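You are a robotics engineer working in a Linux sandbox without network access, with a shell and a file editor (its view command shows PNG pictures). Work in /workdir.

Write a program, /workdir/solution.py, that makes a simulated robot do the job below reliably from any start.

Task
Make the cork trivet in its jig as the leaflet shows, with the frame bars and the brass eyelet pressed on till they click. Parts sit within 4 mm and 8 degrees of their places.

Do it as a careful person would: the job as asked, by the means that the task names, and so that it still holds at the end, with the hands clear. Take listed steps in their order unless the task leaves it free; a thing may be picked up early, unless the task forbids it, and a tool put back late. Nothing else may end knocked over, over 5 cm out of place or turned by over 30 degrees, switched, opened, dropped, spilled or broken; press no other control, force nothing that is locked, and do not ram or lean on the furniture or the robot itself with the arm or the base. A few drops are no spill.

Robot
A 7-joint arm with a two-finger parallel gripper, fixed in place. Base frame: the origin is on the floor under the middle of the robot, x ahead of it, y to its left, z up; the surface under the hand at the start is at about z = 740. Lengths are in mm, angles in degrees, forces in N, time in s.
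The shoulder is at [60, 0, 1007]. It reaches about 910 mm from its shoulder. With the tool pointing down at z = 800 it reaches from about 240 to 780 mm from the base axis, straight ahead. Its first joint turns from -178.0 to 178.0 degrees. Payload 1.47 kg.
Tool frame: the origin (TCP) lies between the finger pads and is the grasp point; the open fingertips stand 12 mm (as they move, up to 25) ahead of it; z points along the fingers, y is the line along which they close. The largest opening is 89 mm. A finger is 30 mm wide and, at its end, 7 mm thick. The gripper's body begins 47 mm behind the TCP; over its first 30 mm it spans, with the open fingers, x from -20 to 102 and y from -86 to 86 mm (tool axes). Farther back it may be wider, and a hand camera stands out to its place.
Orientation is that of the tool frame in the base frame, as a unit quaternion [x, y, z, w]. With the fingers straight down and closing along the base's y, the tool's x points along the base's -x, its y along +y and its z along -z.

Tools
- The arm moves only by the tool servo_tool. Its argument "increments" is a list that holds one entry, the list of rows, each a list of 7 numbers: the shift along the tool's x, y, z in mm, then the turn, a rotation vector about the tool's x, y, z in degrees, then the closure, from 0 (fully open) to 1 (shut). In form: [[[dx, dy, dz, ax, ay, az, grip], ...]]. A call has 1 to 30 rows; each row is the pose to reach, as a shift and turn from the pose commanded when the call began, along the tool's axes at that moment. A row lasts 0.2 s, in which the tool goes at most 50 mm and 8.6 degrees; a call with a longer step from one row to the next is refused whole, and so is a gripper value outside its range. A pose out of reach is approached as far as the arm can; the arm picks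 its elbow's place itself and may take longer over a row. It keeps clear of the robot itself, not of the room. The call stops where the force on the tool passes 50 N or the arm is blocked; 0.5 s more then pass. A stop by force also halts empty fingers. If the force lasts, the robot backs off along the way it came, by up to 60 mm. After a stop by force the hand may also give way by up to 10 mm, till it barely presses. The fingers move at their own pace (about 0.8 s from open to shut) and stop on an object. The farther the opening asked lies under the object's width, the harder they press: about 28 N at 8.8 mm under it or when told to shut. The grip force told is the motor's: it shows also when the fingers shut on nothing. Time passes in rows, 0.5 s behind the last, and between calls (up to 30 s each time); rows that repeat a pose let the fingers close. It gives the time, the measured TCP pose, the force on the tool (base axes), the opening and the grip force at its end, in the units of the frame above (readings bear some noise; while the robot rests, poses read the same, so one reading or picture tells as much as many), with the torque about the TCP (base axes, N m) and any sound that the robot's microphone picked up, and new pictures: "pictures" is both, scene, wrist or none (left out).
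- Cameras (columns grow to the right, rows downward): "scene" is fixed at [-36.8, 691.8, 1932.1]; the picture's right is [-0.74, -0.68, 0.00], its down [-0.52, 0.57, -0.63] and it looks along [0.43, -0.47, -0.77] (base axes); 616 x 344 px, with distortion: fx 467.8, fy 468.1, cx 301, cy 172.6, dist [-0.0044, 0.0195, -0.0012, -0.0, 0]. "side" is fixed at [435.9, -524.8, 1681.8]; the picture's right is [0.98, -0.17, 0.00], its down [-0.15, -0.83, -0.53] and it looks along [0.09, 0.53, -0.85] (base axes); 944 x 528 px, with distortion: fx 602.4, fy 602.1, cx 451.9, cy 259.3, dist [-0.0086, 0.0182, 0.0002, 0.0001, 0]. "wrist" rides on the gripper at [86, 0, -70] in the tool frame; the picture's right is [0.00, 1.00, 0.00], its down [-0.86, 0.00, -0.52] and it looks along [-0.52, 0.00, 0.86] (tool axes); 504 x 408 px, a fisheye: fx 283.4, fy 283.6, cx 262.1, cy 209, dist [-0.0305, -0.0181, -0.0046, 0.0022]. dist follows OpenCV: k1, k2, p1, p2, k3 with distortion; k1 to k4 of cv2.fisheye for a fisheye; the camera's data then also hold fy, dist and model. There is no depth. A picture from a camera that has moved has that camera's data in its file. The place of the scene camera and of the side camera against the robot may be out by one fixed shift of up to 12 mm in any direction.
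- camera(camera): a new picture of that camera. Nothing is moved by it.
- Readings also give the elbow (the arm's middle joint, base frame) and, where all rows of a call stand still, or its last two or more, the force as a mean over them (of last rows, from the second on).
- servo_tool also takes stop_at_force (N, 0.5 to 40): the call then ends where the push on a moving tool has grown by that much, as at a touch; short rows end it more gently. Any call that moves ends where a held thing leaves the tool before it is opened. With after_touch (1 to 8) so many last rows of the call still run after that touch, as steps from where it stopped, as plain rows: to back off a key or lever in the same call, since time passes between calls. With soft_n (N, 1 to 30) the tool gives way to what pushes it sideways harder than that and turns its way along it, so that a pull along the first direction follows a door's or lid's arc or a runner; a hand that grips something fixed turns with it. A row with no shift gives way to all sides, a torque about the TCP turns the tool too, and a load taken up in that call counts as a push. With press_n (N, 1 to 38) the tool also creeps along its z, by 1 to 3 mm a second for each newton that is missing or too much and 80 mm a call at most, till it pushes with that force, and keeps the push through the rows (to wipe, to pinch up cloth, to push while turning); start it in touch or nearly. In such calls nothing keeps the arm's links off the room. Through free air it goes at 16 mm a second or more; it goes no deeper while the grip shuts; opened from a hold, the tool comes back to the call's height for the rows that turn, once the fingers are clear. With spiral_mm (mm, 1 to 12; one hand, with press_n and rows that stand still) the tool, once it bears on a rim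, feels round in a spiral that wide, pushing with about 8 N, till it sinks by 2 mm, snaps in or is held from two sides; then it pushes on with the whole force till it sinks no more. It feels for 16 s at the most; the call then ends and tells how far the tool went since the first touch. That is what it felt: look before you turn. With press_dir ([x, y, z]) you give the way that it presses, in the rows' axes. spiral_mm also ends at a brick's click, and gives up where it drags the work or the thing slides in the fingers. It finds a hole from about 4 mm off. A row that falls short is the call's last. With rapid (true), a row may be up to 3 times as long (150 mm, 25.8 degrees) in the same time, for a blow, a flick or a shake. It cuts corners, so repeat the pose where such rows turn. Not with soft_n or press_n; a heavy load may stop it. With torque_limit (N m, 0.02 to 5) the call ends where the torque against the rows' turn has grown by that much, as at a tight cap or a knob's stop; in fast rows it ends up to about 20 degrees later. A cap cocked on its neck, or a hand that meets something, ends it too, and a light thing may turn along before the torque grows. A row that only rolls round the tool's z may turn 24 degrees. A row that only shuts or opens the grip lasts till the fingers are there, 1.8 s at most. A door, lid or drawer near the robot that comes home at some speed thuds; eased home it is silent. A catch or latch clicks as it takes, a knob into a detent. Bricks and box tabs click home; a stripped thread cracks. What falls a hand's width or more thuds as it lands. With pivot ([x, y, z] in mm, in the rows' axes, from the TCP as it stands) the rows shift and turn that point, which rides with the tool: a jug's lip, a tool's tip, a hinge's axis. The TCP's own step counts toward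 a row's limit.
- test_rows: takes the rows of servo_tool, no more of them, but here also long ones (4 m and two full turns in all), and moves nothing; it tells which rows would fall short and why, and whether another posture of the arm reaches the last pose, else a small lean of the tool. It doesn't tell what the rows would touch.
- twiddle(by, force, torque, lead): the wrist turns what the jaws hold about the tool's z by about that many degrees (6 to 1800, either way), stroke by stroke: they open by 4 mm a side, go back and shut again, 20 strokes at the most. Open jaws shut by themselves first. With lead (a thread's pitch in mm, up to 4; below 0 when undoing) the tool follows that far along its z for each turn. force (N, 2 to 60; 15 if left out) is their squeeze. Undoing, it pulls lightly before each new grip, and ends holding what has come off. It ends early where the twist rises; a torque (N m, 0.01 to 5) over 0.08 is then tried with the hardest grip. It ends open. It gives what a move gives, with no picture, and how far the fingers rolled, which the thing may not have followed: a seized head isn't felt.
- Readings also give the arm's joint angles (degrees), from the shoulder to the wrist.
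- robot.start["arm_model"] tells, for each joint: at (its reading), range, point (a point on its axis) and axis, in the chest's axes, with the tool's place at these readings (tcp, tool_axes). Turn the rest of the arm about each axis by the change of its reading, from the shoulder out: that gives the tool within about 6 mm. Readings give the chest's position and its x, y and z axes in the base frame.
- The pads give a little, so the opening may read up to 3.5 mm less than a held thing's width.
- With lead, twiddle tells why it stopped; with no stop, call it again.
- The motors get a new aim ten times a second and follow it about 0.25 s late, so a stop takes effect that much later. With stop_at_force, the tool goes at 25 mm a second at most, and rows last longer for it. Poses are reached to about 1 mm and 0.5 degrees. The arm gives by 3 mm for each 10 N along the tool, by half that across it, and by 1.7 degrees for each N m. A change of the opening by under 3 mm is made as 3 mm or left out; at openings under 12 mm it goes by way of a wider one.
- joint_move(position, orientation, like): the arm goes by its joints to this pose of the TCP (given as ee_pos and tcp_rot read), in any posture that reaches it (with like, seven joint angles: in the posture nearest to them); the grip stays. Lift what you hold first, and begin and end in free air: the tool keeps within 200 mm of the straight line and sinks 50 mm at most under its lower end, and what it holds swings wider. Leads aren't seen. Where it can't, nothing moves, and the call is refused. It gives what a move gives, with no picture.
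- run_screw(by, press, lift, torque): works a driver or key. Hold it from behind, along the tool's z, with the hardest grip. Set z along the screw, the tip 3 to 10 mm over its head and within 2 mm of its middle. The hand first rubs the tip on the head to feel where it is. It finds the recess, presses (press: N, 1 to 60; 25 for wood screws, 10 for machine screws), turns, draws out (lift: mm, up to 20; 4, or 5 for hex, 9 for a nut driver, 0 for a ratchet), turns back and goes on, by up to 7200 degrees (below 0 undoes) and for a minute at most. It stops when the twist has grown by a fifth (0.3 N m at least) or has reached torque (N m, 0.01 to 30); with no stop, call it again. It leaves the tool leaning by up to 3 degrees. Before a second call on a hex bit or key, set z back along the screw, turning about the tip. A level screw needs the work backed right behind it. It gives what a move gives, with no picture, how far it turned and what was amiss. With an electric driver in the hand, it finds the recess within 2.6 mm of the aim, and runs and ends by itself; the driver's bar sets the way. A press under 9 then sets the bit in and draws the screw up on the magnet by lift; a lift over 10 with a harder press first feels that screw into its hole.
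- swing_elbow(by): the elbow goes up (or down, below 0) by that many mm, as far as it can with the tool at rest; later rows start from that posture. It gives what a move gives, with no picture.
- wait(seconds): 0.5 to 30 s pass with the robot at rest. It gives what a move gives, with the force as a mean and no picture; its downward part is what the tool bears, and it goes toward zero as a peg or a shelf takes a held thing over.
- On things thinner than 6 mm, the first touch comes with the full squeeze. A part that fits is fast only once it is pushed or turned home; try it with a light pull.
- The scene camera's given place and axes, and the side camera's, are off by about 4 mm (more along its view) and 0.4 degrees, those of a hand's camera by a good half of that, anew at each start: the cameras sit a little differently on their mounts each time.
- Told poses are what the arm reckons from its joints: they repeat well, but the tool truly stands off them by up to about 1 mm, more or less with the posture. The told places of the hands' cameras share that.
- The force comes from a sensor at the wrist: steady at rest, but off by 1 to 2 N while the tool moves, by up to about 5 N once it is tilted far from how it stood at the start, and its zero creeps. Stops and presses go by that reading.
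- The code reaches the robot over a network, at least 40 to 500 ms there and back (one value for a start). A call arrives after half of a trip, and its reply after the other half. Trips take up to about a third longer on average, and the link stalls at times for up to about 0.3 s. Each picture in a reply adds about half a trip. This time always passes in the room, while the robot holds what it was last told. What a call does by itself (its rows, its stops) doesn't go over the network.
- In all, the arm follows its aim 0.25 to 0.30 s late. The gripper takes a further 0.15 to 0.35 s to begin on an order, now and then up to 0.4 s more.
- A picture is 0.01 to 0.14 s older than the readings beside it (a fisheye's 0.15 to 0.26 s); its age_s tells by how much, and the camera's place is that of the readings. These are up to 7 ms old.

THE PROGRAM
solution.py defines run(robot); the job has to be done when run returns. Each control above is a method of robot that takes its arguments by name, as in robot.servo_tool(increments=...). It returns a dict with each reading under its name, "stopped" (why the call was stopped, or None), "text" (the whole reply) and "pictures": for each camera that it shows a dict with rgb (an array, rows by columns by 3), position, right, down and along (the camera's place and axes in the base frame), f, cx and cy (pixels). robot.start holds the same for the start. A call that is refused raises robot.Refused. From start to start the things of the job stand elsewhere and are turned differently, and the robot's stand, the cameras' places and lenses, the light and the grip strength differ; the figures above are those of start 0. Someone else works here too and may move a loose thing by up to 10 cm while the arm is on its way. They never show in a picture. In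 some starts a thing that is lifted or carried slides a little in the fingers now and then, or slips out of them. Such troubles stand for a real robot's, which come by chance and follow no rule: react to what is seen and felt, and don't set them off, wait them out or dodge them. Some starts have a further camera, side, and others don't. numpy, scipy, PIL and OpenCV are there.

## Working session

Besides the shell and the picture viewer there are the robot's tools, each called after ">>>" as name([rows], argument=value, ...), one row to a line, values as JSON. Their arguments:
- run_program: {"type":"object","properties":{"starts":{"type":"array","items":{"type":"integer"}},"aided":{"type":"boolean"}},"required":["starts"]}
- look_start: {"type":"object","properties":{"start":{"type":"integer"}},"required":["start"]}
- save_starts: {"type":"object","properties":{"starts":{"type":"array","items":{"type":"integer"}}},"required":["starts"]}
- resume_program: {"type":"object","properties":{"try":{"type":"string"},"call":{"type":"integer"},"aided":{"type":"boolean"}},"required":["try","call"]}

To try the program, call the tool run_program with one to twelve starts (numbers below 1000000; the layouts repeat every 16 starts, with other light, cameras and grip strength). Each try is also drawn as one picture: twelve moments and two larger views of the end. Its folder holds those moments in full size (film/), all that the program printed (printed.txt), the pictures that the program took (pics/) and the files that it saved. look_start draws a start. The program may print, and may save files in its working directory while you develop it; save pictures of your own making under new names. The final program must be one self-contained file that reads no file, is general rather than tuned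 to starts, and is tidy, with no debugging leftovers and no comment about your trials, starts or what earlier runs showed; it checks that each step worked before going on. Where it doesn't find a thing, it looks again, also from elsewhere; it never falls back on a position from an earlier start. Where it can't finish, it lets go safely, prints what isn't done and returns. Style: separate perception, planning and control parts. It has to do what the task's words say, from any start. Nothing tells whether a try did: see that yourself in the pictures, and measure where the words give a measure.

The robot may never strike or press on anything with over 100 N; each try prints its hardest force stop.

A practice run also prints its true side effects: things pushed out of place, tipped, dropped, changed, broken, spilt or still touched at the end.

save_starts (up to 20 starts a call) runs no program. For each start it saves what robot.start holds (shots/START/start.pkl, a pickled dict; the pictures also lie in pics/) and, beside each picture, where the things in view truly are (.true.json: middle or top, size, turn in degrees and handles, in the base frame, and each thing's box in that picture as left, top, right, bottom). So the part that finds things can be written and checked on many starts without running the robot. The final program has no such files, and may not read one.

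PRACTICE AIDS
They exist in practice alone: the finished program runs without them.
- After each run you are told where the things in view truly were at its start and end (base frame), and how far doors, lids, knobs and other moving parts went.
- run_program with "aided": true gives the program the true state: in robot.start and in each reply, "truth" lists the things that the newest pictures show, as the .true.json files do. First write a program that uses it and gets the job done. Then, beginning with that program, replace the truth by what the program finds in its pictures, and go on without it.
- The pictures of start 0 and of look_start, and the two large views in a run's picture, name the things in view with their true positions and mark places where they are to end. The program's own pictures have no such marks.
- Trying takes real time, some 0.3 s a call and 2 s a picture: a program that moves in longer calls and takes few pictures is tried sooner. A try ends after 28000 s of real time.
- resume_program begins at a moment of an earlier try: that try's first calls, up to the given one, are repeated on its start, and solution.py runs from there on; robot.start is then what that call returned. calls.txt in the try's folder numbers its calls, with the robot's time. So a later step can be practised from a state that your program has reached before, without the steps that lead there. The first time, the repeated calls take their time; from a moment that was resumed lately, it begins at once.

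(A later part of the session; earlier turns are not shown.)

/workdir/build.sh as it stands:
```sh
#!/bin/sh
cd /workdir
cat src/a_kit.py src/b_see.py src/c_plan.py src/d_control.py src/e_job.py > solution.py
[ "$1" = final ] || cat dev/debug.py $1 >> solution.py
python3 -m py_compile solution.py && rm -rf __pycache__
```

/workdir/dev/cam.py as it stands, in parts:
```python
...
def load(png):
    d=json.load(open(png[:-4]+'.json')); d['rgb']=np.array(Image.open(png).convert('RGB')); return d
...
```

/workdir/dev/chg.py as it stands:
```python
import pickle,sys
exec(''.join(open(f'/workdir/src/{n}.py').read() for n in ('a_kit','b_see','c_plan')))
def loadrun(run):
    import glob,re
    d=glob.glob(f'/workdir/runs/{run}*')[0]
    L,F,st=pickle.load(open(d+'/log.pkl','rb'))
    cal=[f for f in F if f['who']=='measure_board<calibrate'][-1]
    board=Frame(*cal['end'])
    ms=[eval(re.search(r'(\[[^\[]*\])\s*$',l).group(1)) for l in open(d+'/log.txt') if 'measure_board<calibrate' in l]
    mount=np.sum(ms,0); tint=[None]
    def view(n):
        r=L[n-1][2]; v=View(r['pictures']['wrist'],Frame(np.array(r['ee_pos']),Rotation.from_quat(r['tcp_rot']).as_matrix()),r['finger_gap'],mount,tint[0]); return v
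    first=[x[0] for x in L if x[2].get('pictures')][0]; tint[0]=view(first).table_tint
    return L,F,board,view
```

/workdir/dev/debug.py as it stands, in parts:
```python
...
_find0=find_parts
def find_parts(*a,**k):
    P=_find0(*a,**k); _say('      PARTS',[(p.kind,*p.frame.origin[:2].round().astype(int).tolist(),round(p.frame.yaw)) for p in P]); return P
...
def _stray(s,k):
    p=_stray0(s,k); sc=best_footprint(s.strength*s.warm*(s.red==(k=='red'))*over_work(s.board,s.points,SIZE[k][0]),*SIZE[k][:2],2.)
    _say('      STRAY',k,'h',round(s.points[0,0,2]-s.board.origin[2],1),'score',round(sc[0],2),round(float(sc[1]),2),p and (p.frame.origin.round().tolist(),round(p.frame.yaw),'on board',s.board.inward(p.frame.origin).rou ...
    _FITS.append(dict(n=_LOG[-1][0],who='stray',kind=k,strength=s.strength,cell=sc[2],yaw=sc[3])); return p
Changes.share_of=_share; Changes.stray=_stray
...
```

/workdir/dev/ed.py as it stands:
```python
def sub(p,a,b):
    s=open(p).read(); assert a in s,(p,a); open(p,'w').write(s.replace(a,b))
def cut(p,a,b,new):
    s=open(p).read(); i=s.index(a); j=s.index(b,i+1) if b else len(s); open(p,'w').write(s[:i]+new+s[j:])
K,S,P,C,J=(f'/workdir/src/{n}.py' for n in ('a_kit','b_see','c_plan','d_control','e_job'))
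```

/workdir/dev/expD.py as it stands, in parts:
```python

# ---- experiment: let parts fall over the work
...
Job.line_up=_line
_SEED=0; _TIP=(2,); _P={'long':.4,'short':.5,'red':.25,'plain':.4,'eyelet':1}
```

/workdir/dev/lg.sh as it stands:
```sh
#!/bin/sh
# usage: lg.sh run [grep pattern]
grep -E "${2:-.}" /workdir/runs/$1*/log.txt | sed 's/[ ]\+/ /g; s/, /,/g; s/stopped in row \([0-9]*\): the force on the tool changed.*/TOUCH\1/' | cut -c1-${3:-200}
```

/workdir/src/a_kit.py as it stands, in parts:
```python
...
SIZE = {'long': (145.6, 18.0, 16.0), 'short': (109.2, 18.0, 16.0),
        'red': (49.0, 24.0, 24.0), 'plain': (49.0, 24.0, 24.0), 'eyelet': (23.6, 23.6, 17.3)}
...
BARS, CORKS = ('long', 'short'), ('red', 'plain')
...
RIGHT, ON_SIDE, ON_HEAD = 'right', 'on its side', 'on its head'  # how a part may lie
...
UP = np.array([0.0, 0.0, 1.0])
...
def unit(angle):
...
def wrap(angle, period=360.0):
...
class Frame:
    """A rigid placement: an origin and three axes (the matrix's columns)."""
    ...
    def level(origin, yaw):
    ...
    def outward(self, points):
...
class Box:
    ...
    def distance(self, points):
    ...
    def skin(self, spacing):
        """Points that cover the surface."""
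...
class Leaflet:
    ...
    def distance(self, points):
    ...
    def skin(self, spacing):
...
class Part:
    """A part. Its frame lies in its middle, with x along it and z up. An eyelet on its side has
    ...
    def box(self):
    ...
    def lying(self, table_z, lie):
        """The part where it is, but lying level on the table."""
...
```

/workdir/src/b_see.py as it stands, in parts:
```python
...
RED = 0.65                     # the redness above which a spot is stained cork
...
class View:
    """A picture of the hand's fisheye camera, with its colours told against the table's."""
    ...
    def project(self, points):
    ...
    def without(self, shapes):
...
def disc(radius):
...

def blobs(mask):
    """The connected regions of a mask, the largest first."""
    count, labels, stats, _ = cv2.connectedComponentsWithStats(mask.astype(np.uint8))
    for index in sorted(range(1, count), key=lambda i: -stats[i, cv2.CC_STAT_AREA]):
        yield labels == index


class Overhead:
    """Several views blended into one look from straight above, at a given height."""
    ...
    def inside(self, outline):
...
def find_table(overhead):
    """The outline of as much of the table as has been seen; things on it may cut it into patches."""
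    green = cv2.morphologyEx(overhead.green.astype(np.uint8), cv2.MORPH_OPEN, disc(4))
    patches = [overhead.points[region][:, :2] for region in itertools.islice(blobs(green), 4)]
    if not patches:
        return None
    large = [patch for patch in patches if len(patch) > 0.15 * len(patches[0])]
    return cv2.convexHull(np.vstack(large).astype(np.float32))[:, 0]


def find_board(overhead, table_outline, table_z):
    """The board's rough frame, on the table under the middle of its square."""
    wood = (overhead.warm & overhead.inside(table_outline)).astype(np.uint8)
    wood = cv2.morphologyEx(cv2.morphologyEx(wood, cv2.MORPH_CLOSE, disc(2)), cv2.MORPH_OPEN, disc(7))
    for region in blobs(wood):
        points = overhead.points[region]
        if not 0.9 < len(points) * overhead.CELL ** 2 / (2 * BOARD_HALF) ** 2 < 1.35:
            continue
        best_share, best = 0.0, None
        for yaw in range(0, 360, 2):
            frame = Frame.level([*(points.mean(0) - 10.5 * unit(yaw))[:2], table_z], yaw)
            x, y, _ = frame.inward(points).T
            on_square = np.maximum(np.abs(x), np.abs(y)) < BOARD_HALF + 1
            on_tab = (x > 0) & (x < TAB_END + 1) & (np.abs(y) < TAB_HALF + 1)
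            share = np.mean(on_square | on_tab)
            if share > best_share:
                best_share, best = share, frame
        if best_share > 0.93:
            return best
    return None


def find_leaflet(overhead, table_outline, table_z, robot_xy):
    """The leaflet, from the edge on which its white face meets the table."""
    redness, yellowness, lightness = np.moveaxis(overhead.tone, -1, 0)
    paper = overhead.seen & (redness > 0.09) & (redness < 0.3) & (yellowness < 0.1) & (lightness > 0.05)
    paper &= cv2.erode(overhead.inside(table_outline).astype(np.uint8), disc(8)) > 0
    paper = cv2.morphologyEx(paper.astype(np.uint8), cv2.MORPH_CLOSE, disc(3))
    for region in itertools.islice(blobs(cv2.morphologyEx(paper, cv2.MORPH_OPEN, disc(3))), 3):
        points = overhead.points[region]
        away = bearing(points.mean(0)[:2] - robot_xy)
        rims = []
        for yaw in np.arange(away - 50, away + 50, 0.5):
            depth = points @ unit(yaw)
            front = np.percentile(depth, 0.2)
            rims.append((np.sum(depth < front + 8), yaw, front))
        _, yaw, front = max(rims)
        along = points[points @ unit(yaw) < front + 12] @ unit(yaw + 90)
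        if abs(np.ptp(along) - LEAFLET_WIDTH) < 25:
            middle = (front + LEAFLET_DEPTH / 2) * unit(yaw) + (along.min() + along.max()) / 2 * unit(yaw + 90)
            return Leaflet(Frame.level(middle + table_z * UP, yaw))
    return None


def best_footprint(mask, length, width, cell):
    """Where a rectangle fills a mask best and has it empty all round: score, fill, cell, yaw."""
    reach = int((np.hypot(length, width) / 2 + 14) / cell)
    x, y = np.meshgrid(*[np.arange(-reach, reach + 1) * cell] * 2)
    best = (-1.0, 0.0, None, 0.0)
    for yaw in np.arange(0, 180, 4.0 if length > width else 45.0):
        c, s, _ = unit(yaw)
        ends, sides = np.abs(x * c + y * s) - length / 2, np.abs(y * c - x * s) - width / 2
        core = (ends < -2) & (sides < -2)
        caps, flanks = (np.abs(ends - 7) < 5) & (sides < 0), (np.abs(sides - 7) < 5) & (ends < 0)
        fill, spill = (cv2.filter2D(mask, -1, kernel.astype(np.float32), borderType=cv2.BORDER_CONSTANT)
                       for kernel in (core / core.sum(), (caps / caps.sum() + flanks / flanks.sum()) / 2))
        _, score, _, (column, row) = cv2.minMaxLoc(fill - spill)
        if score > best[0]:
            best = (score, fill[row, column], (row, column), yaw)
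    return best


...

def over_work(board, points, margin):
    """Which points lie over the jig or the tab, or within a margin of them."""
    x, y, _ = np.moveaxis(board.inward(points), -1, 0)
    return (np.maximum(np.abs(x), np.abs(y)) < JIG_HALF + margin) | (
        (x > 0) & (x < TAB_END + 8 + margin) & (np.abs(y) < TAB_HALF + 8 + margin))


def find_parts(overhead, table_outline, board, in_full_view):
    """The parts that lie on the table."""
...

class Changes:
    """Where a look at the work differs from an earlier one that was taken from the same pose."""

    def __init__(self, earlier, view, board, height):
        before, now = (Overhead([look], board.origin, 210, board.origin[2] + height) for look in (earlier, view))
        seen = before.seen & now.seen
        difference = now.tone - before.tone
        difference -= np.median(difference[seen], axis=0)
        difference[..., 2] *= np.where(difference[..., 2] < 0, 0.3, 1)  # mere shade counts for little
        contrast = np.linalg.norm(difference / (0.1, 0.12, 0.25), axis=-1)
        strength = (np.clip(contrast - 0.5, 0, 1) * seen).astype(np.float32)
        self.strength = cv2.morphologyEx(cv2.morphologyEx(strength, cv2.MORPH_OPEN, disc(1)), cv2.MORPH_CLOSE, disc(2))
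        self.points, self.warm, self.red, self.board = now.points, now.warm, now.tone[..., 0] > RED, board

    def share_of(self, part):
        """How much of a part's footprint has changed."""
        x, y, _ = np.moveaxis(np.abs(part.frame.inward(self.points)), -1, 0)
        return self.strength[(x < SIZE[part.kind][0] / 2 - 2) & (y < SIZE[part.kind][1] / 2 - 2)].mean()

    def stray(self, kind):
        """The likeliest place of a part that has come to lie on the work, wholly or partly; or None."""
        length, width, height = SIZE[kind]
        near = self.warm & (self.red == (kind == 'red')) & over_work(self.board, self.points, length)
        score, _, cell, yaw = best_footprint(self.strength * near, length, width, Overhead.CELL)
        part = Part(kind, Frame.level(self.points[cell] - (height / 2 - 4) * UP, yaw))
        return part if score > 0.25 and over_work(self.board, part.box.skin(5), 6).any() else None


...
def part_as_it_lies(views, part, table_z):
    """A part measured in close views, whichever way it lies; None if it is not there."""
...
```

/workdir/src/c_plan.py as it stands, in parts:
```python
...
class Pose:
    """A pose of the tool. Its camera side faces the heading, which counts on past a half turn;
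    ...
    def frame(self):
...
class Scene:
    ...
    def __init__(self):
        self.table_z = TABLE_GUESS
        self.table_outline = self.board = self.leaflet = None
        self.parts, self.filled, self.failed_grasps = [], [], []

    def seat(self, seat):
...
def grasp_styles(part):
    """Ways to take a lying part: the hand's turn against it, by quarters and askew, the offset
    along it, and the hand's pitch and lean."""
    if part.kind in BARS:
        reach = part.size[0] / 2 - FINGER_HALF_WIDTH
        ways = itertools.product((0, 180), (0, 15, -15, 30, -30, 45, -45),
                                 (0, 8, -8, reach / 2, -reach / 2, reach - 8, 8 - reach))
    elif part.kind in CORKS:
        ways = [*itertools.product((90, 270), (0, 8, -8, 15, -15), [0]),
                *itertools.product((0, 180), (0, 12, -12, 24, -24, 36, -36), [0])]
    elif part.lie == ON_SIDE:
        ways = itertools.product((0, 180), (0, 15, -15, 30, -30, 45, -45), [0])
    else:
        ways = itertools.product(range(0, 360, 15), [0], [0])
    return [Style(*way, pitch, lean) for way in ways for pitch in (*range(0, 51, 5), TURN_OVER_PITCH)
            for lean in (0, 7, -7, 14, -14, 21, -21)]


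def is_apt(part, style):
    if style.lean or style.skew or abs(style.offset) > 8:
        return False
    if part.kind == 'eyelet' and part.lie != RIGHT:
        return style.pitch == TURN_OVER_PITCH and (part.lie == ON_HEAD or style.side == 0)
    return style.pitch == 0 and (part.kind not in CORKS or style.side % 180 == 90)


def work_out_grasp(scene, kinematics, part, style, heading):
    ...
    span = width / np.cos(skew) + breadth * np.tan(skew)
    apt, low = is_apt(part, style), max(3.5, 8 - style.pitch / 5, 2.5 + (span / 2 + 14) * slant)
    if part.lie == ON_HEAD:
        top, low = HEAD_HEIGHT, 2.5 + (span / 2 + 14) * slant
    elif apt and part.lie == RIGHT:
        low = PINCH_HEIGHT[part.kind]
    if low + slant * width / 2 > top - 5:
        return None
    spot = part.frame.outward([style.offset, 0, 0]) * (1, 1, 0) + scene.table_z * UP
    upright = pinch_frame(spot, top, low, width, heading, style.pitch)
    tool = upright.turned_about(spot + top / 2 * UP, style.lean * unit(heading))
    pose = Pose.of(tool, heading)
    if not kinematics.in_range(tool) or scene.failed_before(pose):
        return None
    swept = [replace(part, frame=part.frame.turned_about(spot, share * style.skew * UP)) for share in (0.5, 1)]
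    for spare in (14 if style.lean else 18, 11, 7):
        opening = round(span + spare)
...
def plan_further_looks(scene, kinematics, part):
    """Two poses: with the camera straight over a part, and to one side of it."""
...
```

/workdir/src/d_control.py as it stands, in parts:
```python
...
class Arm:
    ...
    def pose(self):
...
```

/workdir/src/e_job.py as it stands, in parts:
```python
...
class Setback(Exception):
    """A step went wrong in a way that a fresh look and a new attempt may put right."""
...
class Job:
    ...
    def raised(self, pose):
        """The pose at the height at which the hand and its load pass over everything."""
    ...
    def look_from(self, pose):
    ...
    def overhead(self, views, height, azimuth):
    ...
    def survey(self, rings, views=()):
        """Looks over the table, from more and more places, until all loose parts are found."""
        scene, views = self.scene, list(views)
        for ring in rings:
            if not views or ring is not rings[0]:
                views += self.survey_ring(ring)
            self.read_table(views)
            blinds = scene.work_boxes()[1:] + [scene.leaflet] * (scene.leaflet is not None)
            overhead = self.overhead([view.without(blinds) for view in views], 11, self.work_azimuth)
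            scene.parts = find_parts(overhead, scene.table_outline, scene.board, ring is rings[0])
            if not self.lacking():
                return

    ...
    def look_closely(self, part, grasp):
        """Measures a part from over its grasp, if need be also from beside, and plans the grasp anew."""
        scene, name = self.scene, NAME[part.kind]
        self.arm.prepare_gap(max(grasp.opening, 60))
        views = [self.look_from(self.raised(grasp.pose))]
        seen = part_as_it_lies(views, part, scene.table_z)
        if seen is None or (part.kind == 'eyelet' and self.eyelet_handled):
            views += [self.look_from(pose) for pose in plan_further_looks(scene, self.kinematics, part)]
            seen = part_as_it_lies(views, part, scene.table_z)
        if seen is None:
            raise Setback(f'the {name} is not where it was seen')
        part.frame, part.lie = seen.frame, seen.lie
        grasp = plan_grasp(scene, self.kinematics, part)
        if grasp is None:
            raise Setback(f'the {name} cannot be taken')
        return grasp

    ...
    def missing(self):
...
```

View /workdir/v.png

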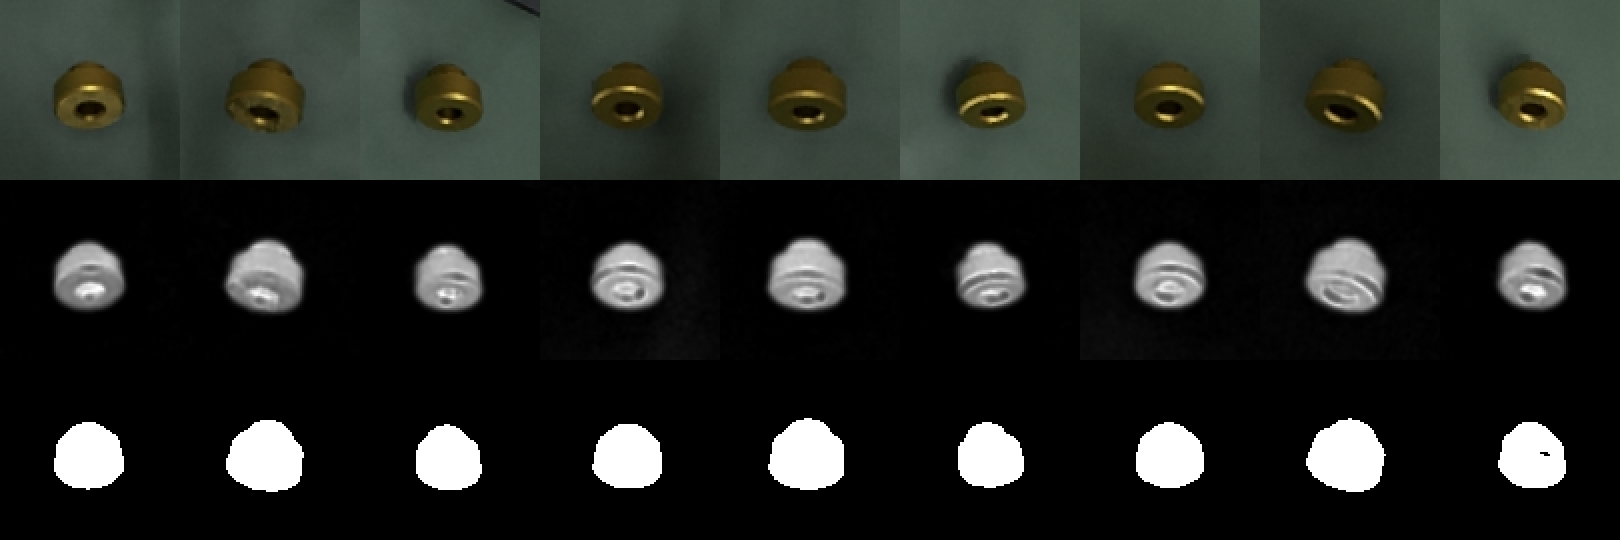

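```bash
cd /workdir && cat > /tmp/e.py <<'EOF'
exec(open('/workdir/dev/ed.py').read())
sub(J,'''        views = [self.look_from(self.raised(grasp.pose))]
''','''        over = Pose(part.frame.origin, grasp.pose.heading) if grasp.turns_over else grasp.pose
        views = [self.look_from(self.raised(over))]
''')
EOF
python3 /tmp/e.py && rm -f runs/01[5-7]*/log.pkl && sed -i 's/^_SEED=0; _TIP=(2,);/_SEED=0; _TIP=();/' dev/expD.py && ./build.sh dev/expD.py
```

```text
(no output)
```

>>> run_program(starts=[44,45,46], aided=true)

```text
start 44: the program ran to its end; ended at 1208 s after 473 calls; force stops 0; side effects: none; picture: runs/018_start44/film.png
truly, at the start (base frame, mm): red stained cork middle [408.0, 119.0, 752.0], turned -87.0 degrees; red stained cork middle [603.0, -58.0, 752.0], turned -91.0 degrees; red stained cork middle [796.0, -56.0, 752.0], turned -90.0 degrees; red stained cork middle [731.0, 36.0, 752.0], turned -93.0 degrees; plain cork middle [440.0, -47.0, 752.0], turned -102.0 degrees; plain cork middle [516.0, 107.0, 752.0], turned -88.0 degrees; plain cork middle [593.0, 15.0, 752.0], turned -92.0 degrees; plain cork middle [747.0, -94.0, 752.0], turned -95.0 degrees; long frame bar middle [695.0, 403.0, 748.0], turned -170.0 degrees; short frame bar middle [570.0, 413.0, 748.0], turned -11.0 degrees; long frame bar middle [611.0, 557.0, 748.0], turned 119.0 degrees; short frame bar middle [397.0, 529.0, 748.0], turned -55.0 degrees; brass eyelet middle [516.0, 167.0, 748.0], turned 108.0 degrees
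truly, at the end (base frame, mm): red stained cork middle [641.0, 215.0, 761.0], turned -86.0 degrees; red stained cork middle [581.0, 265.0, 761.0], turned -86.0 degrees; red stained cork middle [609.0, 269.0, 761.0], turned -86.0 degrees; red stained cork middle [669.0, 218.0, 761.0], turned -86.0 degrees; plain cork middle [600.0, 198.0, 761.0], turned 4.0 degrees; plain cork middle [650.0, 286.0, 761.0], turned -176.0 degrees; plain cork middle [651.0, 259.0, 761.0], turned 4.0 degrees; plain cork middle [596.0, 225.0, 761.0], turned 4.0 degrees; long frame bar middle [689.0, 246.0, 757.0], turned -86.0 degrees; short frame bar middle [620.0, 306.0, 757.0], turned -86.0 degrees; long frame bar middle [561.0, 237.0, 757.0], turned 94.0 degrees; short frame bar middle [629.0, 178.0, 757.0], turned -86.0 degrees; brass eyelet middle [632.0, 137.0, 750.0], turned 163.0 degrees; trivet board middle [627.0, 213.0, 751.0], turned -86.0 degrees
setback 62 dropped long
setback 135 dropped short
setback 239 dropped plain
setback 257 the plain cork is not between the fingers
setback 275 the plain cork is not between the fingers
setback 334 dropped plain
setback 391 dropped eyelet
setback 440 the eyelet is not where it was seen
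The trivet is made.

start 45: the program ran to its end; ended at 1958 s after 655 calls; force stops 0; side effects: trivet beige cork3 on the floor; picture: runs/018_start45/film.png
truly, at the start (base frame, mm): red stained cork middle [515.0, -238.0, 752.0], turned -124.0 degrees; red stained cork middle [586.0, -357.0, 752.0], turned -95.0 degrees; red stained cork middle [667.0, -375.0, 752.0], turned -94.0 degrees; red stained cork middle [775.0, -310.0, 752.0], turned -105.0 degrees; plain cork middle [427.0, -322.0, 752.0], turned -84.0 degrees; plain cork middle [621.0, -268.0, 752.0], turned -96.0 degrees; plain cork middle [695.0, -264.0, 752.0], turned -106.0 degrees; plain cork middle [830.0, -390.0, 752.0], turned -107.0 degrees; long frame bar middle [520.0, -78.0, 748.0], turned -76.0 degrees; short frame bar middle [535.0, 71.0, 748.0], turned 17.0 degrees; long frame bar middle [634.0, 327.0, 748.0], turned 119.0 degrees; short frame bar middle [841.0, 307.0, 748.0], turned 73.0 degrees; brass eyelet middle [646.0, 89.0, 748.0], turned 65.0 degrees; trivet board middle [658.0, -102.0, 751.0], turned -94.0 degrees
truly, at the end (base frame, mm): red stained cork middle [701.0, -104.0, 761.0], turned 87.0 degrees; red stained cork middle [673.0, -102.0, 761.0], turned -94.0 degrees; red stained cork middle [620.0, -42.0, 761.0], turned -94.0 degrees; red stained cork middle [649.0, -45.0, 761.0], turned 86.0 degrees; plain cork middle [629.0, -115.0, 761.0], turned 176.0 degrees; plain cork middle [691.0, -62.0, 761.0], turned 176.0 degrees; plain cork middle [692.0, -34.0, 761.0], turned -4.0 degrees; plain cork middle [606.0, 76.0, 12.0], turned -152.0 degrees; long frame bar middle [724.0, -79.0, 757.0], turned -94.0 degrees; short frame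 bar middle [665.0, -10.0, 757.0], turned 86.0 degrees; long frame bar middle [596.0, -70.0, 757.0], turned -94.0 degrees; short frame bar middle [656.0, -138.0, 757.0], turned 86.0 degrees; brass eyelet middle [646.0, 89.0, 749.0], turned 65.0 degrees
setback 46 dropped long
setback 98 dropped short
setback 127 the short bar is not where it was seen
setback 209 dropped red
setback 265 dropped red
setback 350 dropped plain
setback 375 no plain cork lies where it can be taken
setback 400 no plain cork lies where it can be taken
setback 425 no plain cork lies where it can be taken
setback 450 no plain cork lies where it can be taken
setback 476 no plain cork lies where it can be taken
setback 501 no plain cork lies where it can be taken
setback 527 no plain cork lies where it can be taken
setback 552 no plain cork lies where it can be taken
setback 577 no plain cork lies where it can be taken
setback 602 no plain cork lies where it can be taken
setback 627 no plain cork lies where it can be taken
setback 652 no plain cork lies where it can be taken
Stopped: no plain cork lies where it can be taken.
Not fitted: plain cork, eyelet.

start 46: the program ran to its end; ended at 1133 s after 418 calls; force stops 0; side effects: none; picture: runs/018_start46/film.png
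truly, at the start (base frame, mm): red stained cork middle [418.0, -202.0, 752.0], turned -60.0 degrees; red stained cork middle [426.0, -325.0, 752.0], turned -121.0 degrees; red stained cork middle [747.0, -323.0, 752.0], turned -96.0 degrees; red stained cork middle [680.0, -317.0, 752.0], turned -101.0 degrees; plain cork middle [558.0, -411.0, 752.0], turned -86.0 degrees; plain cork middle [527.0, -290.0, 752.0], turned -95.0 degrees; plain cork middle [592.0, -325.0, 752.0], turned -78.0 degrees; plain cork middle [644.0, -449.0, 752.0], turned -125.0 degrees; long frame bar middle [520.0, 77.0, 748.0], turned -166.0 degrees; short frame bar middle [716.0, 187.0, 748.0], turned -112.0 degrees; long frame bar middle [683.0, 67.0, 748.0], turned -60.0 degrees; short frame bar middle [800.0, 86.0, 748.0], turned -3.0 degrees; brass eyelet middle [505.0, -107.0, 748.0], turned -17.0 degrees
truly, at the end (base frame, mm): red stained cork middle [634.0, -125.0, 761.0], turned -101.0 degrees; red stained cork middle [588.0, -58.0, 761.0], turned -101.0 degrees; red stained cork middle [617.0, -63.0, 761.0], turned -100.0 degrees; red stained cork middle [662.0, -130.0, 761.0], turned -101.0 degrees; plain cork middle [507.0, -80.0, 752.0], turned -29.0 degrees; plain cork middle [660.0, -58.0, 761.0], turned -11.0 degrees; plain cork middle [657.0, -84.0, 761.0], turned -11.0 degrees; plain cork middle [644.0, -449.0, 752.0], turned -125.0 degrees; long frame bar middle [563.0, -82.0, 757.0], turned -101.0 degrees; short frame bar middle [637.0, -31.0, 757.0], turned -100.0 degrees; long frame bar middle [688.0, -106.0, 757.0], turned -101.0 degrees; short frame bar middle [614.0, -157.0, 757.0], turned -101.0 degrees; brass eyelet middle [505.0, -107.0, 749.0],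 turned -17.0 degrees; trivet board middle [620.0, -122.0, 751.0], turned -101.0 degrees
setback 35 dropped long
setback 130 dropped short
setback 265 dropped plain
setback 277 the plain cork is not where it was seen
setback 291 the plain cork is not where it was seen
setback 303 the plain cork is not where it was seen
setback 315 the plain cork is not where it was seen
setback 329 the plain cork is not where it was seen
setback 341 the plain cork is not where it was seen
setback 353 the plain cork is not where it was seen
setback 365 the plain cork is not where it was seen
setback 377 the plain cork is not where it was seen
setback 389 the plain cork is not where it was seen
setback 403 the plain cork is not where it was seen
setback 415 the plain cork is not where it was seen
Stopped: the plain cork is not where it was seen.
Not fitted: plain cork, plain cork, eyelet.
```

```bash
cd /workdir && sh dev/lg.sh 018_start46 . 190 | awk '$1>=264 && $1<=293 {p=1} $1+0>293 {p=0} p' | grep -v -E 'look_down|stand_back' | sed 's/J \[[^]]*\]//' | head -40; cat > /tmp/t.py <<'EOF'
import pickle
L,F,st=pickle.load(open('/workdir/runs/018_start45/log.pkl','rb'))
for n,tag,r in L[346:366]:
    if r.get('pictures') or n<352: print(n,r['time_s'],r['ee_pos'],r.get('heard'),[t['centre'] for t in r.get('truth',[]) or [] if 'plain' in t['name'] and t['centre'][2]!=761])
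EOF
python3 /tmp/t.py; cat > /tmp/t2.py <<'EOF'
exec(open('/workdir/dev/chg.py').read())
L,F,board,view=loadrun('018_start46')
ims=[np.asarray(L[n-1][2]['pictures']['wrist']['rgb'],np.uint8) for n in (275,276,277)]
cv2.imwrite('/workdir/v.png',np.hstack(ims)[...,::-1])
EOF
python3 /tmp/t2.py
```

```text
264 t 712.2 open_to<_line<fill [576.1,-46.5,822.5] [39.4,-0.0,0.0] F [-0.4,-0.3,0.0] g 58.8  
265 t 714.0 shut<_line<fill [576.1,-46.5,822.5] [39.4,-0.0,0.0] F [-0.5,-0.1,0.0] g 0.0  
 DROP plain [576.0,-47.0,740.0]
 !!! SETBACK dropped plain
266 t 714.9 free_the_hand<recover<assemble [576.1,-46.5,822.5] [39.4,-0.0,0.0] F [-0.4,-0.3,0.1] g 0.0  
 PARTS [('plain',512,-96,52),('eyelet',494,-72,45),('plain',644,-448,56)]
275 t 742.6 travel<look_from<look_closely [512.1,-95.6,818.6] [-37.9,-0.1,0.2] F [-0.5,0.0,0.2] g 66.8  PIC 
 FIT measure_part<part_as_it_lies plain d [1.28,-0.45,0.0] [0.0,0.0,-13.71] sup 0.23 at [513.5,-95.0,752.1] 38.3 
276 t 745.4 travel<look_from<look_closely [449.4,-82.3,830.8] [-12.2,15.0,-0.2] F [-0.3,0.1,-0.2] g 66.8  PIC 
277 t 747.3 travel<look_from<look_closely [468.0,5.8,830.6] [-11.9,15.0,-0.2] F [-0.2,-0.2,-0.1] g 66.8  PIC 
 FIT measure_part<part_as_it_lies plain d [1.28,-0.45,0.0] [0.0,0.0,-13.71] sup 0.23 at [513.5,-95.0,752.1] 38.3 
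 FIT measure_part<part_as_it_lies plain d [0.78,-0.24,0.0] [0.0,0.0,3.32] sup 0.34 at [513.0,-95.3,752.1] 55.3 
 FIT measure_part<part_as_it_lies plain d [-5.23,-1.38,0.0] [0.0,0.0,1.45] sup 0.3 at [510.2,-100.7,752.1] 53.5 
 !!! SETBACK the plain cork is not where it was seen
278 t 748.3 free_the_hand<recover<assemble [467.9,5.7,830.6] [-11.9,15.0,-0.2] F [-0.2,-0.1,-0.1] g 66.8  
 PARTS [('plain',512,-96,52),('eyelet',494,-72,45),('plain',644,-448,52)]
287 t 775.2 travel<look_from<look_closely [478.0,-146.5,920.4] [66.5,8.8,0.0] F [-0.6,0.1,0.4] g 66.8  
288 t 778.7 travel<look_from<look_closely [512.0,-95.4,818.2] [141.8,0.1,-0.1] F [-0.2,-0.2,0.0] g 66.8  PIC 
 FIT measure_part<part_as_it_lies plain d [-3.3,-1.88,0.0] [0.0,0.0,-7.88] sup 0.36 at [511.8,-99.5,752.1] 44.1 
289 t 782.3 travel<look_from<look_closely [479.0,-89.2,828.9] [61.4,7.9,-0.2] F [-0.2,-0.2,0.0] g 66.8  
290 t 785.8 travel<look_from<look_closely [448.7,-82.1,831.0] [-12.0,15.0,-0.0] F [-0.3,-0.1,-0.1] g 66.8  PIC 
291 t 787.7 travel<look_from<look_closely [467.2,5.8,830.8] [-12.0,15.0,-0.0] F [-0.1,0.0,-0.3] g 66.8  PIC 
 FIT measure_part<part_as_it_lies plain d [-3.3,-1.88,0.0] [0.0,0.0,-7.88] sup 0.36 at [511.8,-99.5,752.1] 44.1 
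 FIT measure_part<part_as_it_lies plain d [1.79,0.04,0.0] [0.0,0.0,3.25] sup 0.29 at [513.4,-94.3,752.1] 55.3 
 FIT measure_part<part_as_it_lies plain d [-5.46,-1.67,0.0] [0.0,0.0,1.78] sup 0.3 at [510.3,-101.0,752.1] 53.8 
 !!! SETBACK the plain cork is not where it was seen
292 t 788.7 free_the_hand<recover<assemble [467.2,5.8,830.8] [-12.0,15.0,-0.0] F [-0.1,0.0,-0.2] g 66.8  
347 915.0 [661.9, -319.7, 778.2] None [[661.0, -319.0, 752.0]]
348 918.4 [606.4, -73.8, 822.9] None [[606.0, -73.0, 797.0]]
349 919.9 [606.4, -73.9, 822.9] None [[484.0, -25.0, 753.0]]
350 921.8 [606.3, -73.9, 822.9] thud [[436.0, 159.0, 63.0]]
351 922.6 [606.3, -73.9, 822.9] None [[576.0, 132.0, 12.0]]
355 932.4 [468.4, -382.3, 1049.8] None [[606.0, 76.0, 12.0]]
356 936.0 [615.2, -68.3, 1050.4] None [[606.0, 76.0, 12.0]]
357 939.7 [550.1, 270.9, 1050.6] None [[606.0, 76.0, 12.0]]
358 942.4 [478.7, 96.6, 1050.2] None [[606.0, 76.0, 12.0]]
359 945.6 [442.3, -195.2, 1049.6] None [[606.0, 76.0, 12.0]]
360 949.3 [596.2, -66.2, 889.8] None [[606.0, 76.0, 12.0]]
361 953.6 [469.0, -382.2, 1049.8] None [[606.0, 76.0, 12.0]]
362 957.2 [616.0, -68.9, 1049.8] None [[606.0, 76.0, 12.0]]
363 960.9 [550.8, 271.0, 1050.3] None [[606.0, 76.0, 12.0]]
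364 963.6 [479.2, 96.4, 1049.4] None [[606.0, 76.0, 12.0]]
365 966.8 [443.0, -195.3, 1048.7] None [[606.0, 76.0, 12.0]]
366 970.3 [639.8, -270.6, 1049.6] None [[606.0, 76.0, 12.0]]
```

View /workdir/v.png

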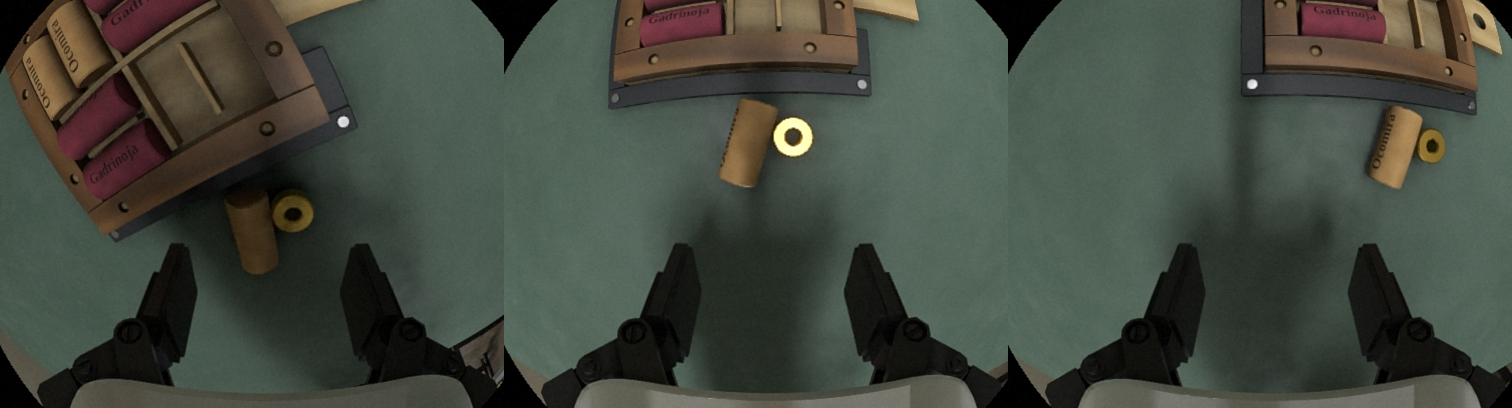

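```bash
cd /workdir && cat > dev/mcs.py <<'EOF'
# synthetic touching parts, rendered into real survey views
exec(open('/workdir/dev/chg.py').read())
import os,time
if not os.path.exists('/workdir/dev/sv.pkl'):
    L,F,board,view=loadrun('018_start46')
    pickle.dump(([(L[n-1][2]['pictures']['wrist'],L[n-1][2]['ee_pos'],L[n-1][2]['tcp_rot']) for n in range(268,275) if L[n-1][2].get('pictures')],board.origin,board.axes),open('/workdir/dev/sv.pkl','wb'))
P_,o_,a_=pickle.load(open('/workdir/dev/sv.pkl','rb')); board=Frame(o_,a_)
views=[View(p,Frame(np.array(e),Rotation.from_quat(q).as_matrix()),89,np.zeros(6)) for p,e,q in P_]
mid=np.array([610,-90,0.])
T=find_table(Overhead(views,mid,620,740))
t0=time.time(); print([(p.kind,p.frame.origin.round().tolist(),round(p.frame.yaw)) for p in find_parts(Overhead(views,mid,620,751),T,board,True)],time.time()-t0)
rng=np.random.default_rng(int(sys.argv[1]))
TONE={'long':(.5,.2,-.3),'short':(.5,.2,-.3),'plain':(.45,.25,.3),'red':(1.1,-.3,-.8),'eyelet':(.35,.7,.2)}
def shape(p):
    if p.kind in BARS: return p.box.skin(50)
    r=np.array([unit(a) for a in range(0,360,15)])
    if p.kind=='eyelet': return p.frame.outward(np.vstack([11.75*r+8.6*UP,11.75*r,7.4*r-8.6*UP]))
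    r=r[:,[2,0,1]]*12; return p.frame.outward(np.vstack([r+(24.5,0,0),r-(24.5,0,0)]))
def dist(a,b):
    if a.kind=='eyelet': return b.box.distance(a.frame.origin[None])[0]-11.75
    if b.kind=='eyelet': return dist(b,a)
    return a.box.distance(b.box.skin(2)).min()
def mk(k,xy,y): return Part(k,Frame.level([*xy[:2],740+SIZE[k][2]/2],y))
bad=0;N=int(sys.argv[2]); tt=0
for i in range(N):
    ka,kb=rng.choice(['long','short','plain','plain','red','red','eyelet'],2,replace=False)
    while 1:
        c=np.array([60,0,0])+rng.uniform(430,800)*unit(-9+rng.uniform(-40,40))
        if np.linalg.norm((c-board.origin)[:2])>290: break
    a=mk(ka,c,rng.uniform(0,180)); d=unit(rng.uniform(0,360)); yb=a.frame.yaw+(rng.uniform(0,180) if rng.random()<.6 else rng.normal(0,3))
    for s in np.arange(160,0,-1.):
        b=mk(kb,c+s*d,yb)
        if dist(a,b)<1: break
    vs=[]
    for v in views:
        w=copy.copy(v); t=np.zeros_like(v.tone)
        for p in (a,b): cv2.fillConvexPoly(t,cv2.convexHull(np.round(16*v.project(shape(p))).astype(np.int32)),TONE[p.kind],shift=4)
        w.tone=cv2.GaussianBlur(t,(0,0),1.2); vs.append(w)
    o=Overhead(vs,(a.frame.origin+b.frame.origin)/2,180,751)
    t0=time.time(); got=find_parts(o,np.array([[0,-900],[1200,-900],[1200,900],[0,900.]]),board,False); tt+=time.time()-t0
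    ok=len(got)==2 and all(any(g.kind==p.kind and np.linalg.norm(g.frame.origin-p.frame.origin)<7 and (p.kind=='eyelet' or abs(wrap(g.frame.yaw-p.frame.yaw,180))<15) for g in got) for p in (a,b))
    if not ok:
        bad+=1; f=lambda p:(str(p.kind),*(p.frame.origin-a.frame.origin)[:2].round().astype(int).tolist(),round(p.frame.yaw%180))
        if len(sys.argv)>3: print(i,[f(p) for p in (a,b)],'->',[f(p) for p in got])
print('bad',bad,'of',N,'time',tt/N)
EOF
python3 dev/mcs.py 0 150 v
```

```text
[('plain', [912.0, -178.0, 752.0], 84), ('plain', [872.0, -160.0, 752.0], 164), ('plain', [844.0, -196.0, 752.0], 84), ('eyelet', [874.0, -206.0, 749.0], 45), ('short', [838.0, -314.0, 748.0], 80), ('plain', [870.0, -302.0, 752.0], 136), ('plain', [860.0, -338.0, 752.0], 84), ('plain', [848.0, -412.0, 752.0], 84), ('plain', [814.0, -408.0, 752.0], 128), ('eyelet', [826.0, -380.0, 749.0], 0), ('plain', [896.0, -64.0, 752.0], 156), ('plain', [880.0, -90.0, 752.0], 156), ('plain', [512.0, -102.0, 752.0], 52), ('eyelet', [494.0, -78.0, 749.0], 45), ('plain', [642.0, -454.0, 752.0], 56), ('eyelet', [938.0, -276.0, 749.0], 45)] 1.5453495979309082
1 [('short', 0, 0, 0), ('red', 29, -36, 132)] -> [('short', -2, 0, 0), ('red', 32, -38, 116)]
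5 [('red', 0, 0, 112), ('red', 22, 13, 113)] -> [('red', 3, 22, 32), ('red', 17, -6, 32)]
6 [('short', 0, 0, 104), ('eyelet', -20, 64, 109)] -> [('long', -2, 10, 104)]
8 [('plain', 0, 0, 171), ('short', -78, 20, 177)] -> [('long', -41, 14, 164), ('eyelet', -125, 22, 0)]
9 [('plain', 0, 0, 131), ('eyelet', 35, -17, 130)] -> [('plain', 24, -17, 0), ('eyelet', -10, 11, 45)]
19 [('plain', 0, 0, 71), ('eyelet', 21, -13, 175)] -> [('plain', 9, -13, 0), ('eyelet', 5, 15, 0)]
27 [('red', 0, 0, 73), ('plain', 26, 0, 71)] -> [('red', 9, -14, 0), ('red', 17, 14, 0)]
39 [('eyelet', 0, 0, 153), ('plain', 13, -26, 57)] -> [('plain', 10, -7, 144), ('eyelet', 6, -39, 45)]
41 [('red', 0, 0, 1), ('plain', -12, 24, 2)] -> [('plain', -22, 12, 108), ('red', 10, 12, 108)]
43 [('short', 0, 0, 114), ('plain', -50, 63, 154)] -> [('long', -7, 11, 116), ('eyelet', -63, 69, 0)]
45 [('short', 0, 0, 70), ('plain', 41, 70, 71)] -> [('long', 17, 35, 60), ('eyelet', -15, -45, 0)]
50 [('short', 0, 0, 140), ('plain', 30, -53, 167)] -> [('long', 7, -11, 136), ('eyelet', 15, -51, 0)]
51 [('eyelet', 0, 0, 51), ('red', -4, -32, 33)] -> [('red', 6, -12, 112), ('red', -16, -40, 45)]
52 [('red', 0, 0, 31), ('plain', 31, 42, 44)] -> [('short', 15, 21, 48)]
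53 [('plain', 0, 0, 75), ('eyelet', -20, 18, 75)] -> [('plain', -10, 15, 164), ('eyelet', -4, -15, 0)]
54 [('eyelet', 0, 0, 58), ('red', 24, -12, 39)] -> [('red', 6, -12, 120), ('red', 34, -4, 45)]
57 [('red', 0, 0, 2), ('eyelet', -7, 24, 176)] -> [('red', -11, 10, 68), ('red', 17, 0, 0)]
59 [('eyelet', 0, 0, 12), ('red', 36, 6, 14)] -> [('red', 12, 1, 0), ('red', 54, 7, 0)]
68 [('eyelet', 0, 0, 29), ('plain', -16, 21, 16)] -> [('plain', -2, 12, 96), ('eyelet', -32, 16, 0)]
74 [('short', 0, 0, 114), ('red', -25, 76, 114)] -> [('long', -13, 34, 108), ('eyelet', 19, -46, 0)]
77 [('red', 0, 0, 104), ('eyelet', -25, -3, 84)] -> [('red', -12, 5, 32), ('red', 6, -15, 45)]
86 [('short', 0, 0, 123), ('red', -54, 60, 123)] -> [('long', -23, 28, 132)]
89 [('short', 0, 0, 27), ('plain', 67, 45, 25)] -> [('long', 32, 19, 36), ('eyelet', -42, -21, 0)]
92 [('red', 0, 0, 53), ('eyelet', -32, -2, 97)] -> [('red', -20, -7, 156), ('red', 8, 11, 45)]
95 [('plain', 0, 0, 24), ('plain', 27, -30, 158)] -> [('short', 15, -23, 152), ('eyelet', 15, 7, 45)]
97 [('eyelet', 0, 0, 149), ('short', -53, 40, 155)] -> [('long', -45, 34, 148)]
98 [('short', 0, 0, 163), ('plain', 60, 5, 164)] -> [('long', 18, 3, 176)]
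112 [('red', 0, 0, 179), ('eyelet', -16, -24, 101)] -> [('red', -14, -12, 80), ('red', 16, 0, 0)]
118 [('short', 0, 0, 157), ('plain', -66, 10, 111)] -> [('long', -15, 5, 160), ('eyelet', -59, -5, 0)]
120 [('short', 0, 0, 87), ('red', -16, -78, 80)] -> [('long', 0, -15, 88), ('red', -22, -95, 45)]
122 [('plain', 0, 0, 119), ('eyelet', 2, -40, 96)] -> [('plain', 5, -28, 60), ('eyelet', -7, 12, 45)]
135 [('eyelet', 0, 0, 161), ('red', 14, 21, 158)] -> [('red', -1, 14, 92), ('red', 31, 14, 0)]
140 [('plain', 0, 0, 70), ('plain', -35, -25, 73)] -> [('short', -17, -13, 48)]
142 [('red', 0, 0, 152), ('plain', 21, -47, 105)] -> [('short', 10, -23, 116)]
bad 34 of 150 time 0.18359352906545004
```

```bash
cd /workdir && cat > /tmp/e.py <<'EOF'
exec(open('/workdir/dev/ed.py').read())
cut(S,'def best_footprint','def over_work','''def best_footprint(mask, points, kind, ruled_out=()):
    """Where a part's footprint fills a mask best and has it empty all round: score, fill, frame."""
    length, width, _ = SIZE[kind]
    reach = int((np.hypot(length, width) / 2 + 14) / Overhead.CELL)
    x, y = np.meshgrid(*[np.arange(-reach, reach + 1) * Overhead.CELL] * 2)
    results = []
    for yaw in np.arange(0, 180, 4.0 if length > width else 45.0):
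        c, s, _ = unit(yaw)
        ends, sides = np.abs(x * c + y * s) - length / 2, np.abs(y * c - x * s) - width / 2
        core = (ends < -2) & (sides < -2)
        caps, flanks = (np.abs(ends - 7) < 5) & (sides < 0), (np.abs(sides - 7) < 5) & (ends < 0)
        fill, spill = (cv2.filter2D(mask, -1, kernel.astype(np.float32), borderType=cv2.BORDER_CONSTANT)
                       for kernel in (core / core.sum(), (caps / caps.sum() + flanks / flanks.sum()) / 2))
        for part in ruled_out:
            if part.kind == kind and abs(wrap(part.frame.yaw - yaw, 180)) < 25:
                spill[np.linalg.norm(points - part.frame.origin, axis=-1) < length / 4] = 1
        _, score, _, (column, row) = cv2.minMaxLoc(fill - spill)
        results.append((score, fill[row, column], Frame.level(points[row, column], yaw)))
    return max(results, key=lambda result: result[0])


def split_blob(mask, points, kinds, ruled_out):
    """Explains a region by parts, the longest first. Where parts touch one another, readings
    that have proved wrong are left out."""
    mask, area, parts = mask.astype(np.float32), mask.sum(), []
    for kind in kinds:
        footprint = SIZE[kind][0] * SIZE[kind][1] / Overhead.CELL ** 2
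        while mask.sum() > 0.62 * footprint:
            score, fill, frame = best_footprint(mask, points, kind, ruled_out if area > 1.4 * footprint else ())
            if score < 0.62 or fill < 0.88:
                break
            parts.append(Part(kind, frame))
            mask[parts[-1].box.distance(points) < 4] = 0
    return parts


''')
cut(S,'def find_parts','class Changes','''def find_parts(overhead, table_outline, board, kinds, ruled_out, in_full_view):
    """The parts of some kinds that lie on the table."""
    on_board = over_work(board, overhead.points, -3)
    loose = overhead.warm & overhead.inside(table_outline) & ~on_board
    stained = grown(tidied(overhead.tone[..., 0] > RED, 2, 2), 1)
    unseen = grown(~overhead.seen & ~on_board, 1)
    parts = []
    for red in (True, False):
        for region in blobs(tidied(loose & (stained == red), 2, 2)):
            area = region.sum() * overhead.CELL ** 2
            if area < 300:
                break
            if area > 12000 or (in_full_view and (region & unseen).any()):
                continue
            rows, columns = np.nonzero(region)
            window = np.s_[max(rows.min() - 8, 0):rows.max() + 9, max(columns.min() - 8, 0):columns.max() + 9]
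            parts += split_blob(region[window], overhead.points[window],
                                [kind for kind in SIZE if kind in kinds and (kind == 'red') == red], ruled_out)
    return [part.lying(board.origin[2], RIGHT) for part in parts
            if not over_work(board, part.box.skin(5), -5).any()]


''')
sub(S,'def blobs(mask):','''def grown(mask, radius):
    return cv2.dilate(mask.astype(np.uint8), disc(radius)) > 0


def tidied(mask, gap, speck):
    """A mask with its gaps closed and its specks removed, up to these radii."""
    closed = cv2.morphologyEx(mask.astype(np.uint8), cv2.MORPH_CLOSE, disc(gap))
    return cv2.morphologyEx(closed, cv2.MORPH_OPEN, disc(speck)) > 0


def blobs(mask):''')
sub(S,'''    green = cv2.morphologyEx(overhead.green.astype(np.uint8), cv2.MORPH_OPEN, disc(4))
    patches = [overhead.points[region][:, :2] for region in itertools.islice(blobs(green), 4)]
''','''    regions = itertools.islice(blobs(tidied(overhead.green, 0, 4)), 4)
    patches = [overhead.points[region][:, :2] for region in regions]
''')
sub(S,'''    wood = (overhead.warm & overhead.inside(table_outline)).astype(np.uint8)
    wood = cv2.morphologyEx(cv2.morphologyEx(wood, cv2.MORPH_CLOSE, disc(2)), cv2.MORPH_OPEN, disc(7))
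    for region in blobs(wood):
''','''    for region in blobs(tidied(overhead.warm & overhead.inside(table_outline), 2, 7)):
''')
sub(S,'''    paper &= cv2.erode(overhead.inside(table_outline).astype(np.uint8), disc(8)) > 0
    paper = cv2.morphologyEx(paper.astype(np.uint8), cv2.MORPH_CLOSE, disc(3))
    for region in itertools.islice(blobs(cv2.morphologyEx(paper, cv2.MORPH_OPEN, disc(3))), 3):
''','''    paper &= ~grown(~overhead.inside(table_outline), 8)
    for region in itertools.islice(blobs(tidied(paper, 3, 3)), 3):
''')
sub(S,'''        length, width, height = SIZE[kind]
        near =''','''        length, _, height = SIZE[kind]
        near =''')
sub(S,'''        score, _, cell, yaw = best_footprint(self.strength * near, length, width, Overhead.CELL)
        part = Part(kind, Frame.level(self.points[cell] - (height / 2 - 4) * UP, yaw))
''','''        score, _, frame = best_footprint(self.strength * near, self.points, kind)
        part = Part(kind, Frame(frame.origin - (height / 2 - 4) * UP, frame.axes))
''')
sub(P,"self.parts, self.filled, self.failed_grasps = [], [], []","self.parts, self.filled = [], []\n        self.ruled_out, self.failed_grasps = [], []")
sub(P,'''        ways = [*itertools.product((90, 270), (0, 8, -8, 15, -15), [0]),
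                *itertools.product((0, 180), (0, 12, -12, 24, -24, 36, -36), [0])]''','''        ways = [*itertools.product((90, 270), (0, 8, -8, 15, -15), (0, 8, -8)),
                *itertools.product((0, 180), (0, 12, -12, 24, -24, 36, -36), (0, 14, -14, 27, -27))]''')
sub(P,"ways = itertools.product(range(0, 360, 15), [0], [0])","ways = itertools.product(range(0, 360, 15), [0], (0, 8, -8))")
sub(P,"if style.lean or style.skew or abs(style.offset) > 8:","if style.lean or style.skew or abs(style.offset) > (8 if part.kind in BARS else 0):")
sub(P,"    spot = part.frame.outward([style.offset, 0, 0]) * (1, 1, 0) + scene.table_z * UP","    spot = part.frame.outward(style.offset * unit(style.side)) * (1, 1, 0) + scene.table_z * UP")
sub(P,'''askew, the offset
    along it, and the hand's pitch and lean."""''','''askew, the fingers'
    offset from its middle, and the hand's pitch and lean."""''')
sub(J,'''            scene.parts = find_parts(overhead, scene.table_outline, scene.board, ring is rings[0])
''','''            scene.parts = find_parts(overhead, scene.table_outline, scene.board,
                                     {seat.kind for seat in self.missing()}, scene.ruled_out, ring is rings[0])
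''')
cut(J,'''        views = [self.look_from(self.raised(over))]''','''        part.frame, part.lie''','''        neighbours = [other.box for other in scene.parts if other is not part]
        views = [self.look_from(self.raised(over)).without(neighbours)]
        seen = part_as_it_lies(views, part, scene.table_z)
        if seen is None or (part.kind == 'eyelet' and self.eyelet_handled):
            views += [self.look_from(pose).without(neighbours)
                      for pose in plan_further_looks(scene, self.kinematics, part)]
            seen = part_as_it_lies(views, part, scene.table_z)
        if seen is None:
            scene.ruled_out = [*scene.ruled_out[-3:], part]
            raise Setback(f'the {name} is not where it was seen')
''')
sub(J,"neighbours = [other.box for other in scene.parts if other is not part]","neighbours = [other.box for other in scene.parts\n                      if other is not part and other.box.distance(part.box.skin(5)).min() < 10]")
sub('/workdir/dev/debug.py',"SIZE[k][0]),*SIZE[k][:2],2.)","SIZE[k][0]),s.points,k)")
sub('/workdir/dev/debug.py',",cell=sc[2],yaw=sc[3]","")
s=open('/workdir/dev/mcs.py').read()
s='\n'.join(l for l in s.split('\n') if not l.startswith('t0=time.time(); print'))
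i=s.index("    t0=time.time(); got"); j=s.index("    if not ok:")
s=s[:i]+'''    order=list(SIZE); first=min((a,b),key=lambda p:order.index(p.kind)); kinds=order[order.index(first.kind):]; ruled=[]
    match=lambda g,p:g.kind==p.kind and np.linalg.norm(g.frame.origin-p.frame.origin)<7 and (p.kind=='eyelet' or abs(wrap(g.frame.yaw-p.frame.yaw,180))<18)
    for rnd in range(6):
        t0=time.time(); got=find_parts(o,np.array([[0,-900],[1200,-900],[1200,900],[0,900.]]),board,kinds,ruled[-4:],False); tt+=time.time()-t0
        c=[g for g in got if g.kind==first.kind]
        ok=bool(c) and any(match(c[0],p) for p in (a,b))
        if ok or not c: break
        ruled.append(c[0])
    if rnd: print('rounds',rnd,end='; ')
'''+s[j:]
open('/workdir/dev/mcs.py','w').write(s)
EOF
python3 /tmp/e.py && python3 dev/mcs.py 0 150 v
```

```text
rounds 2; rounds 1; rounds 1; rounds 1; rounds 1; rounds 1; rounds 1; rounds 1; bad 0 of 150 time 0.11073495388031006
```

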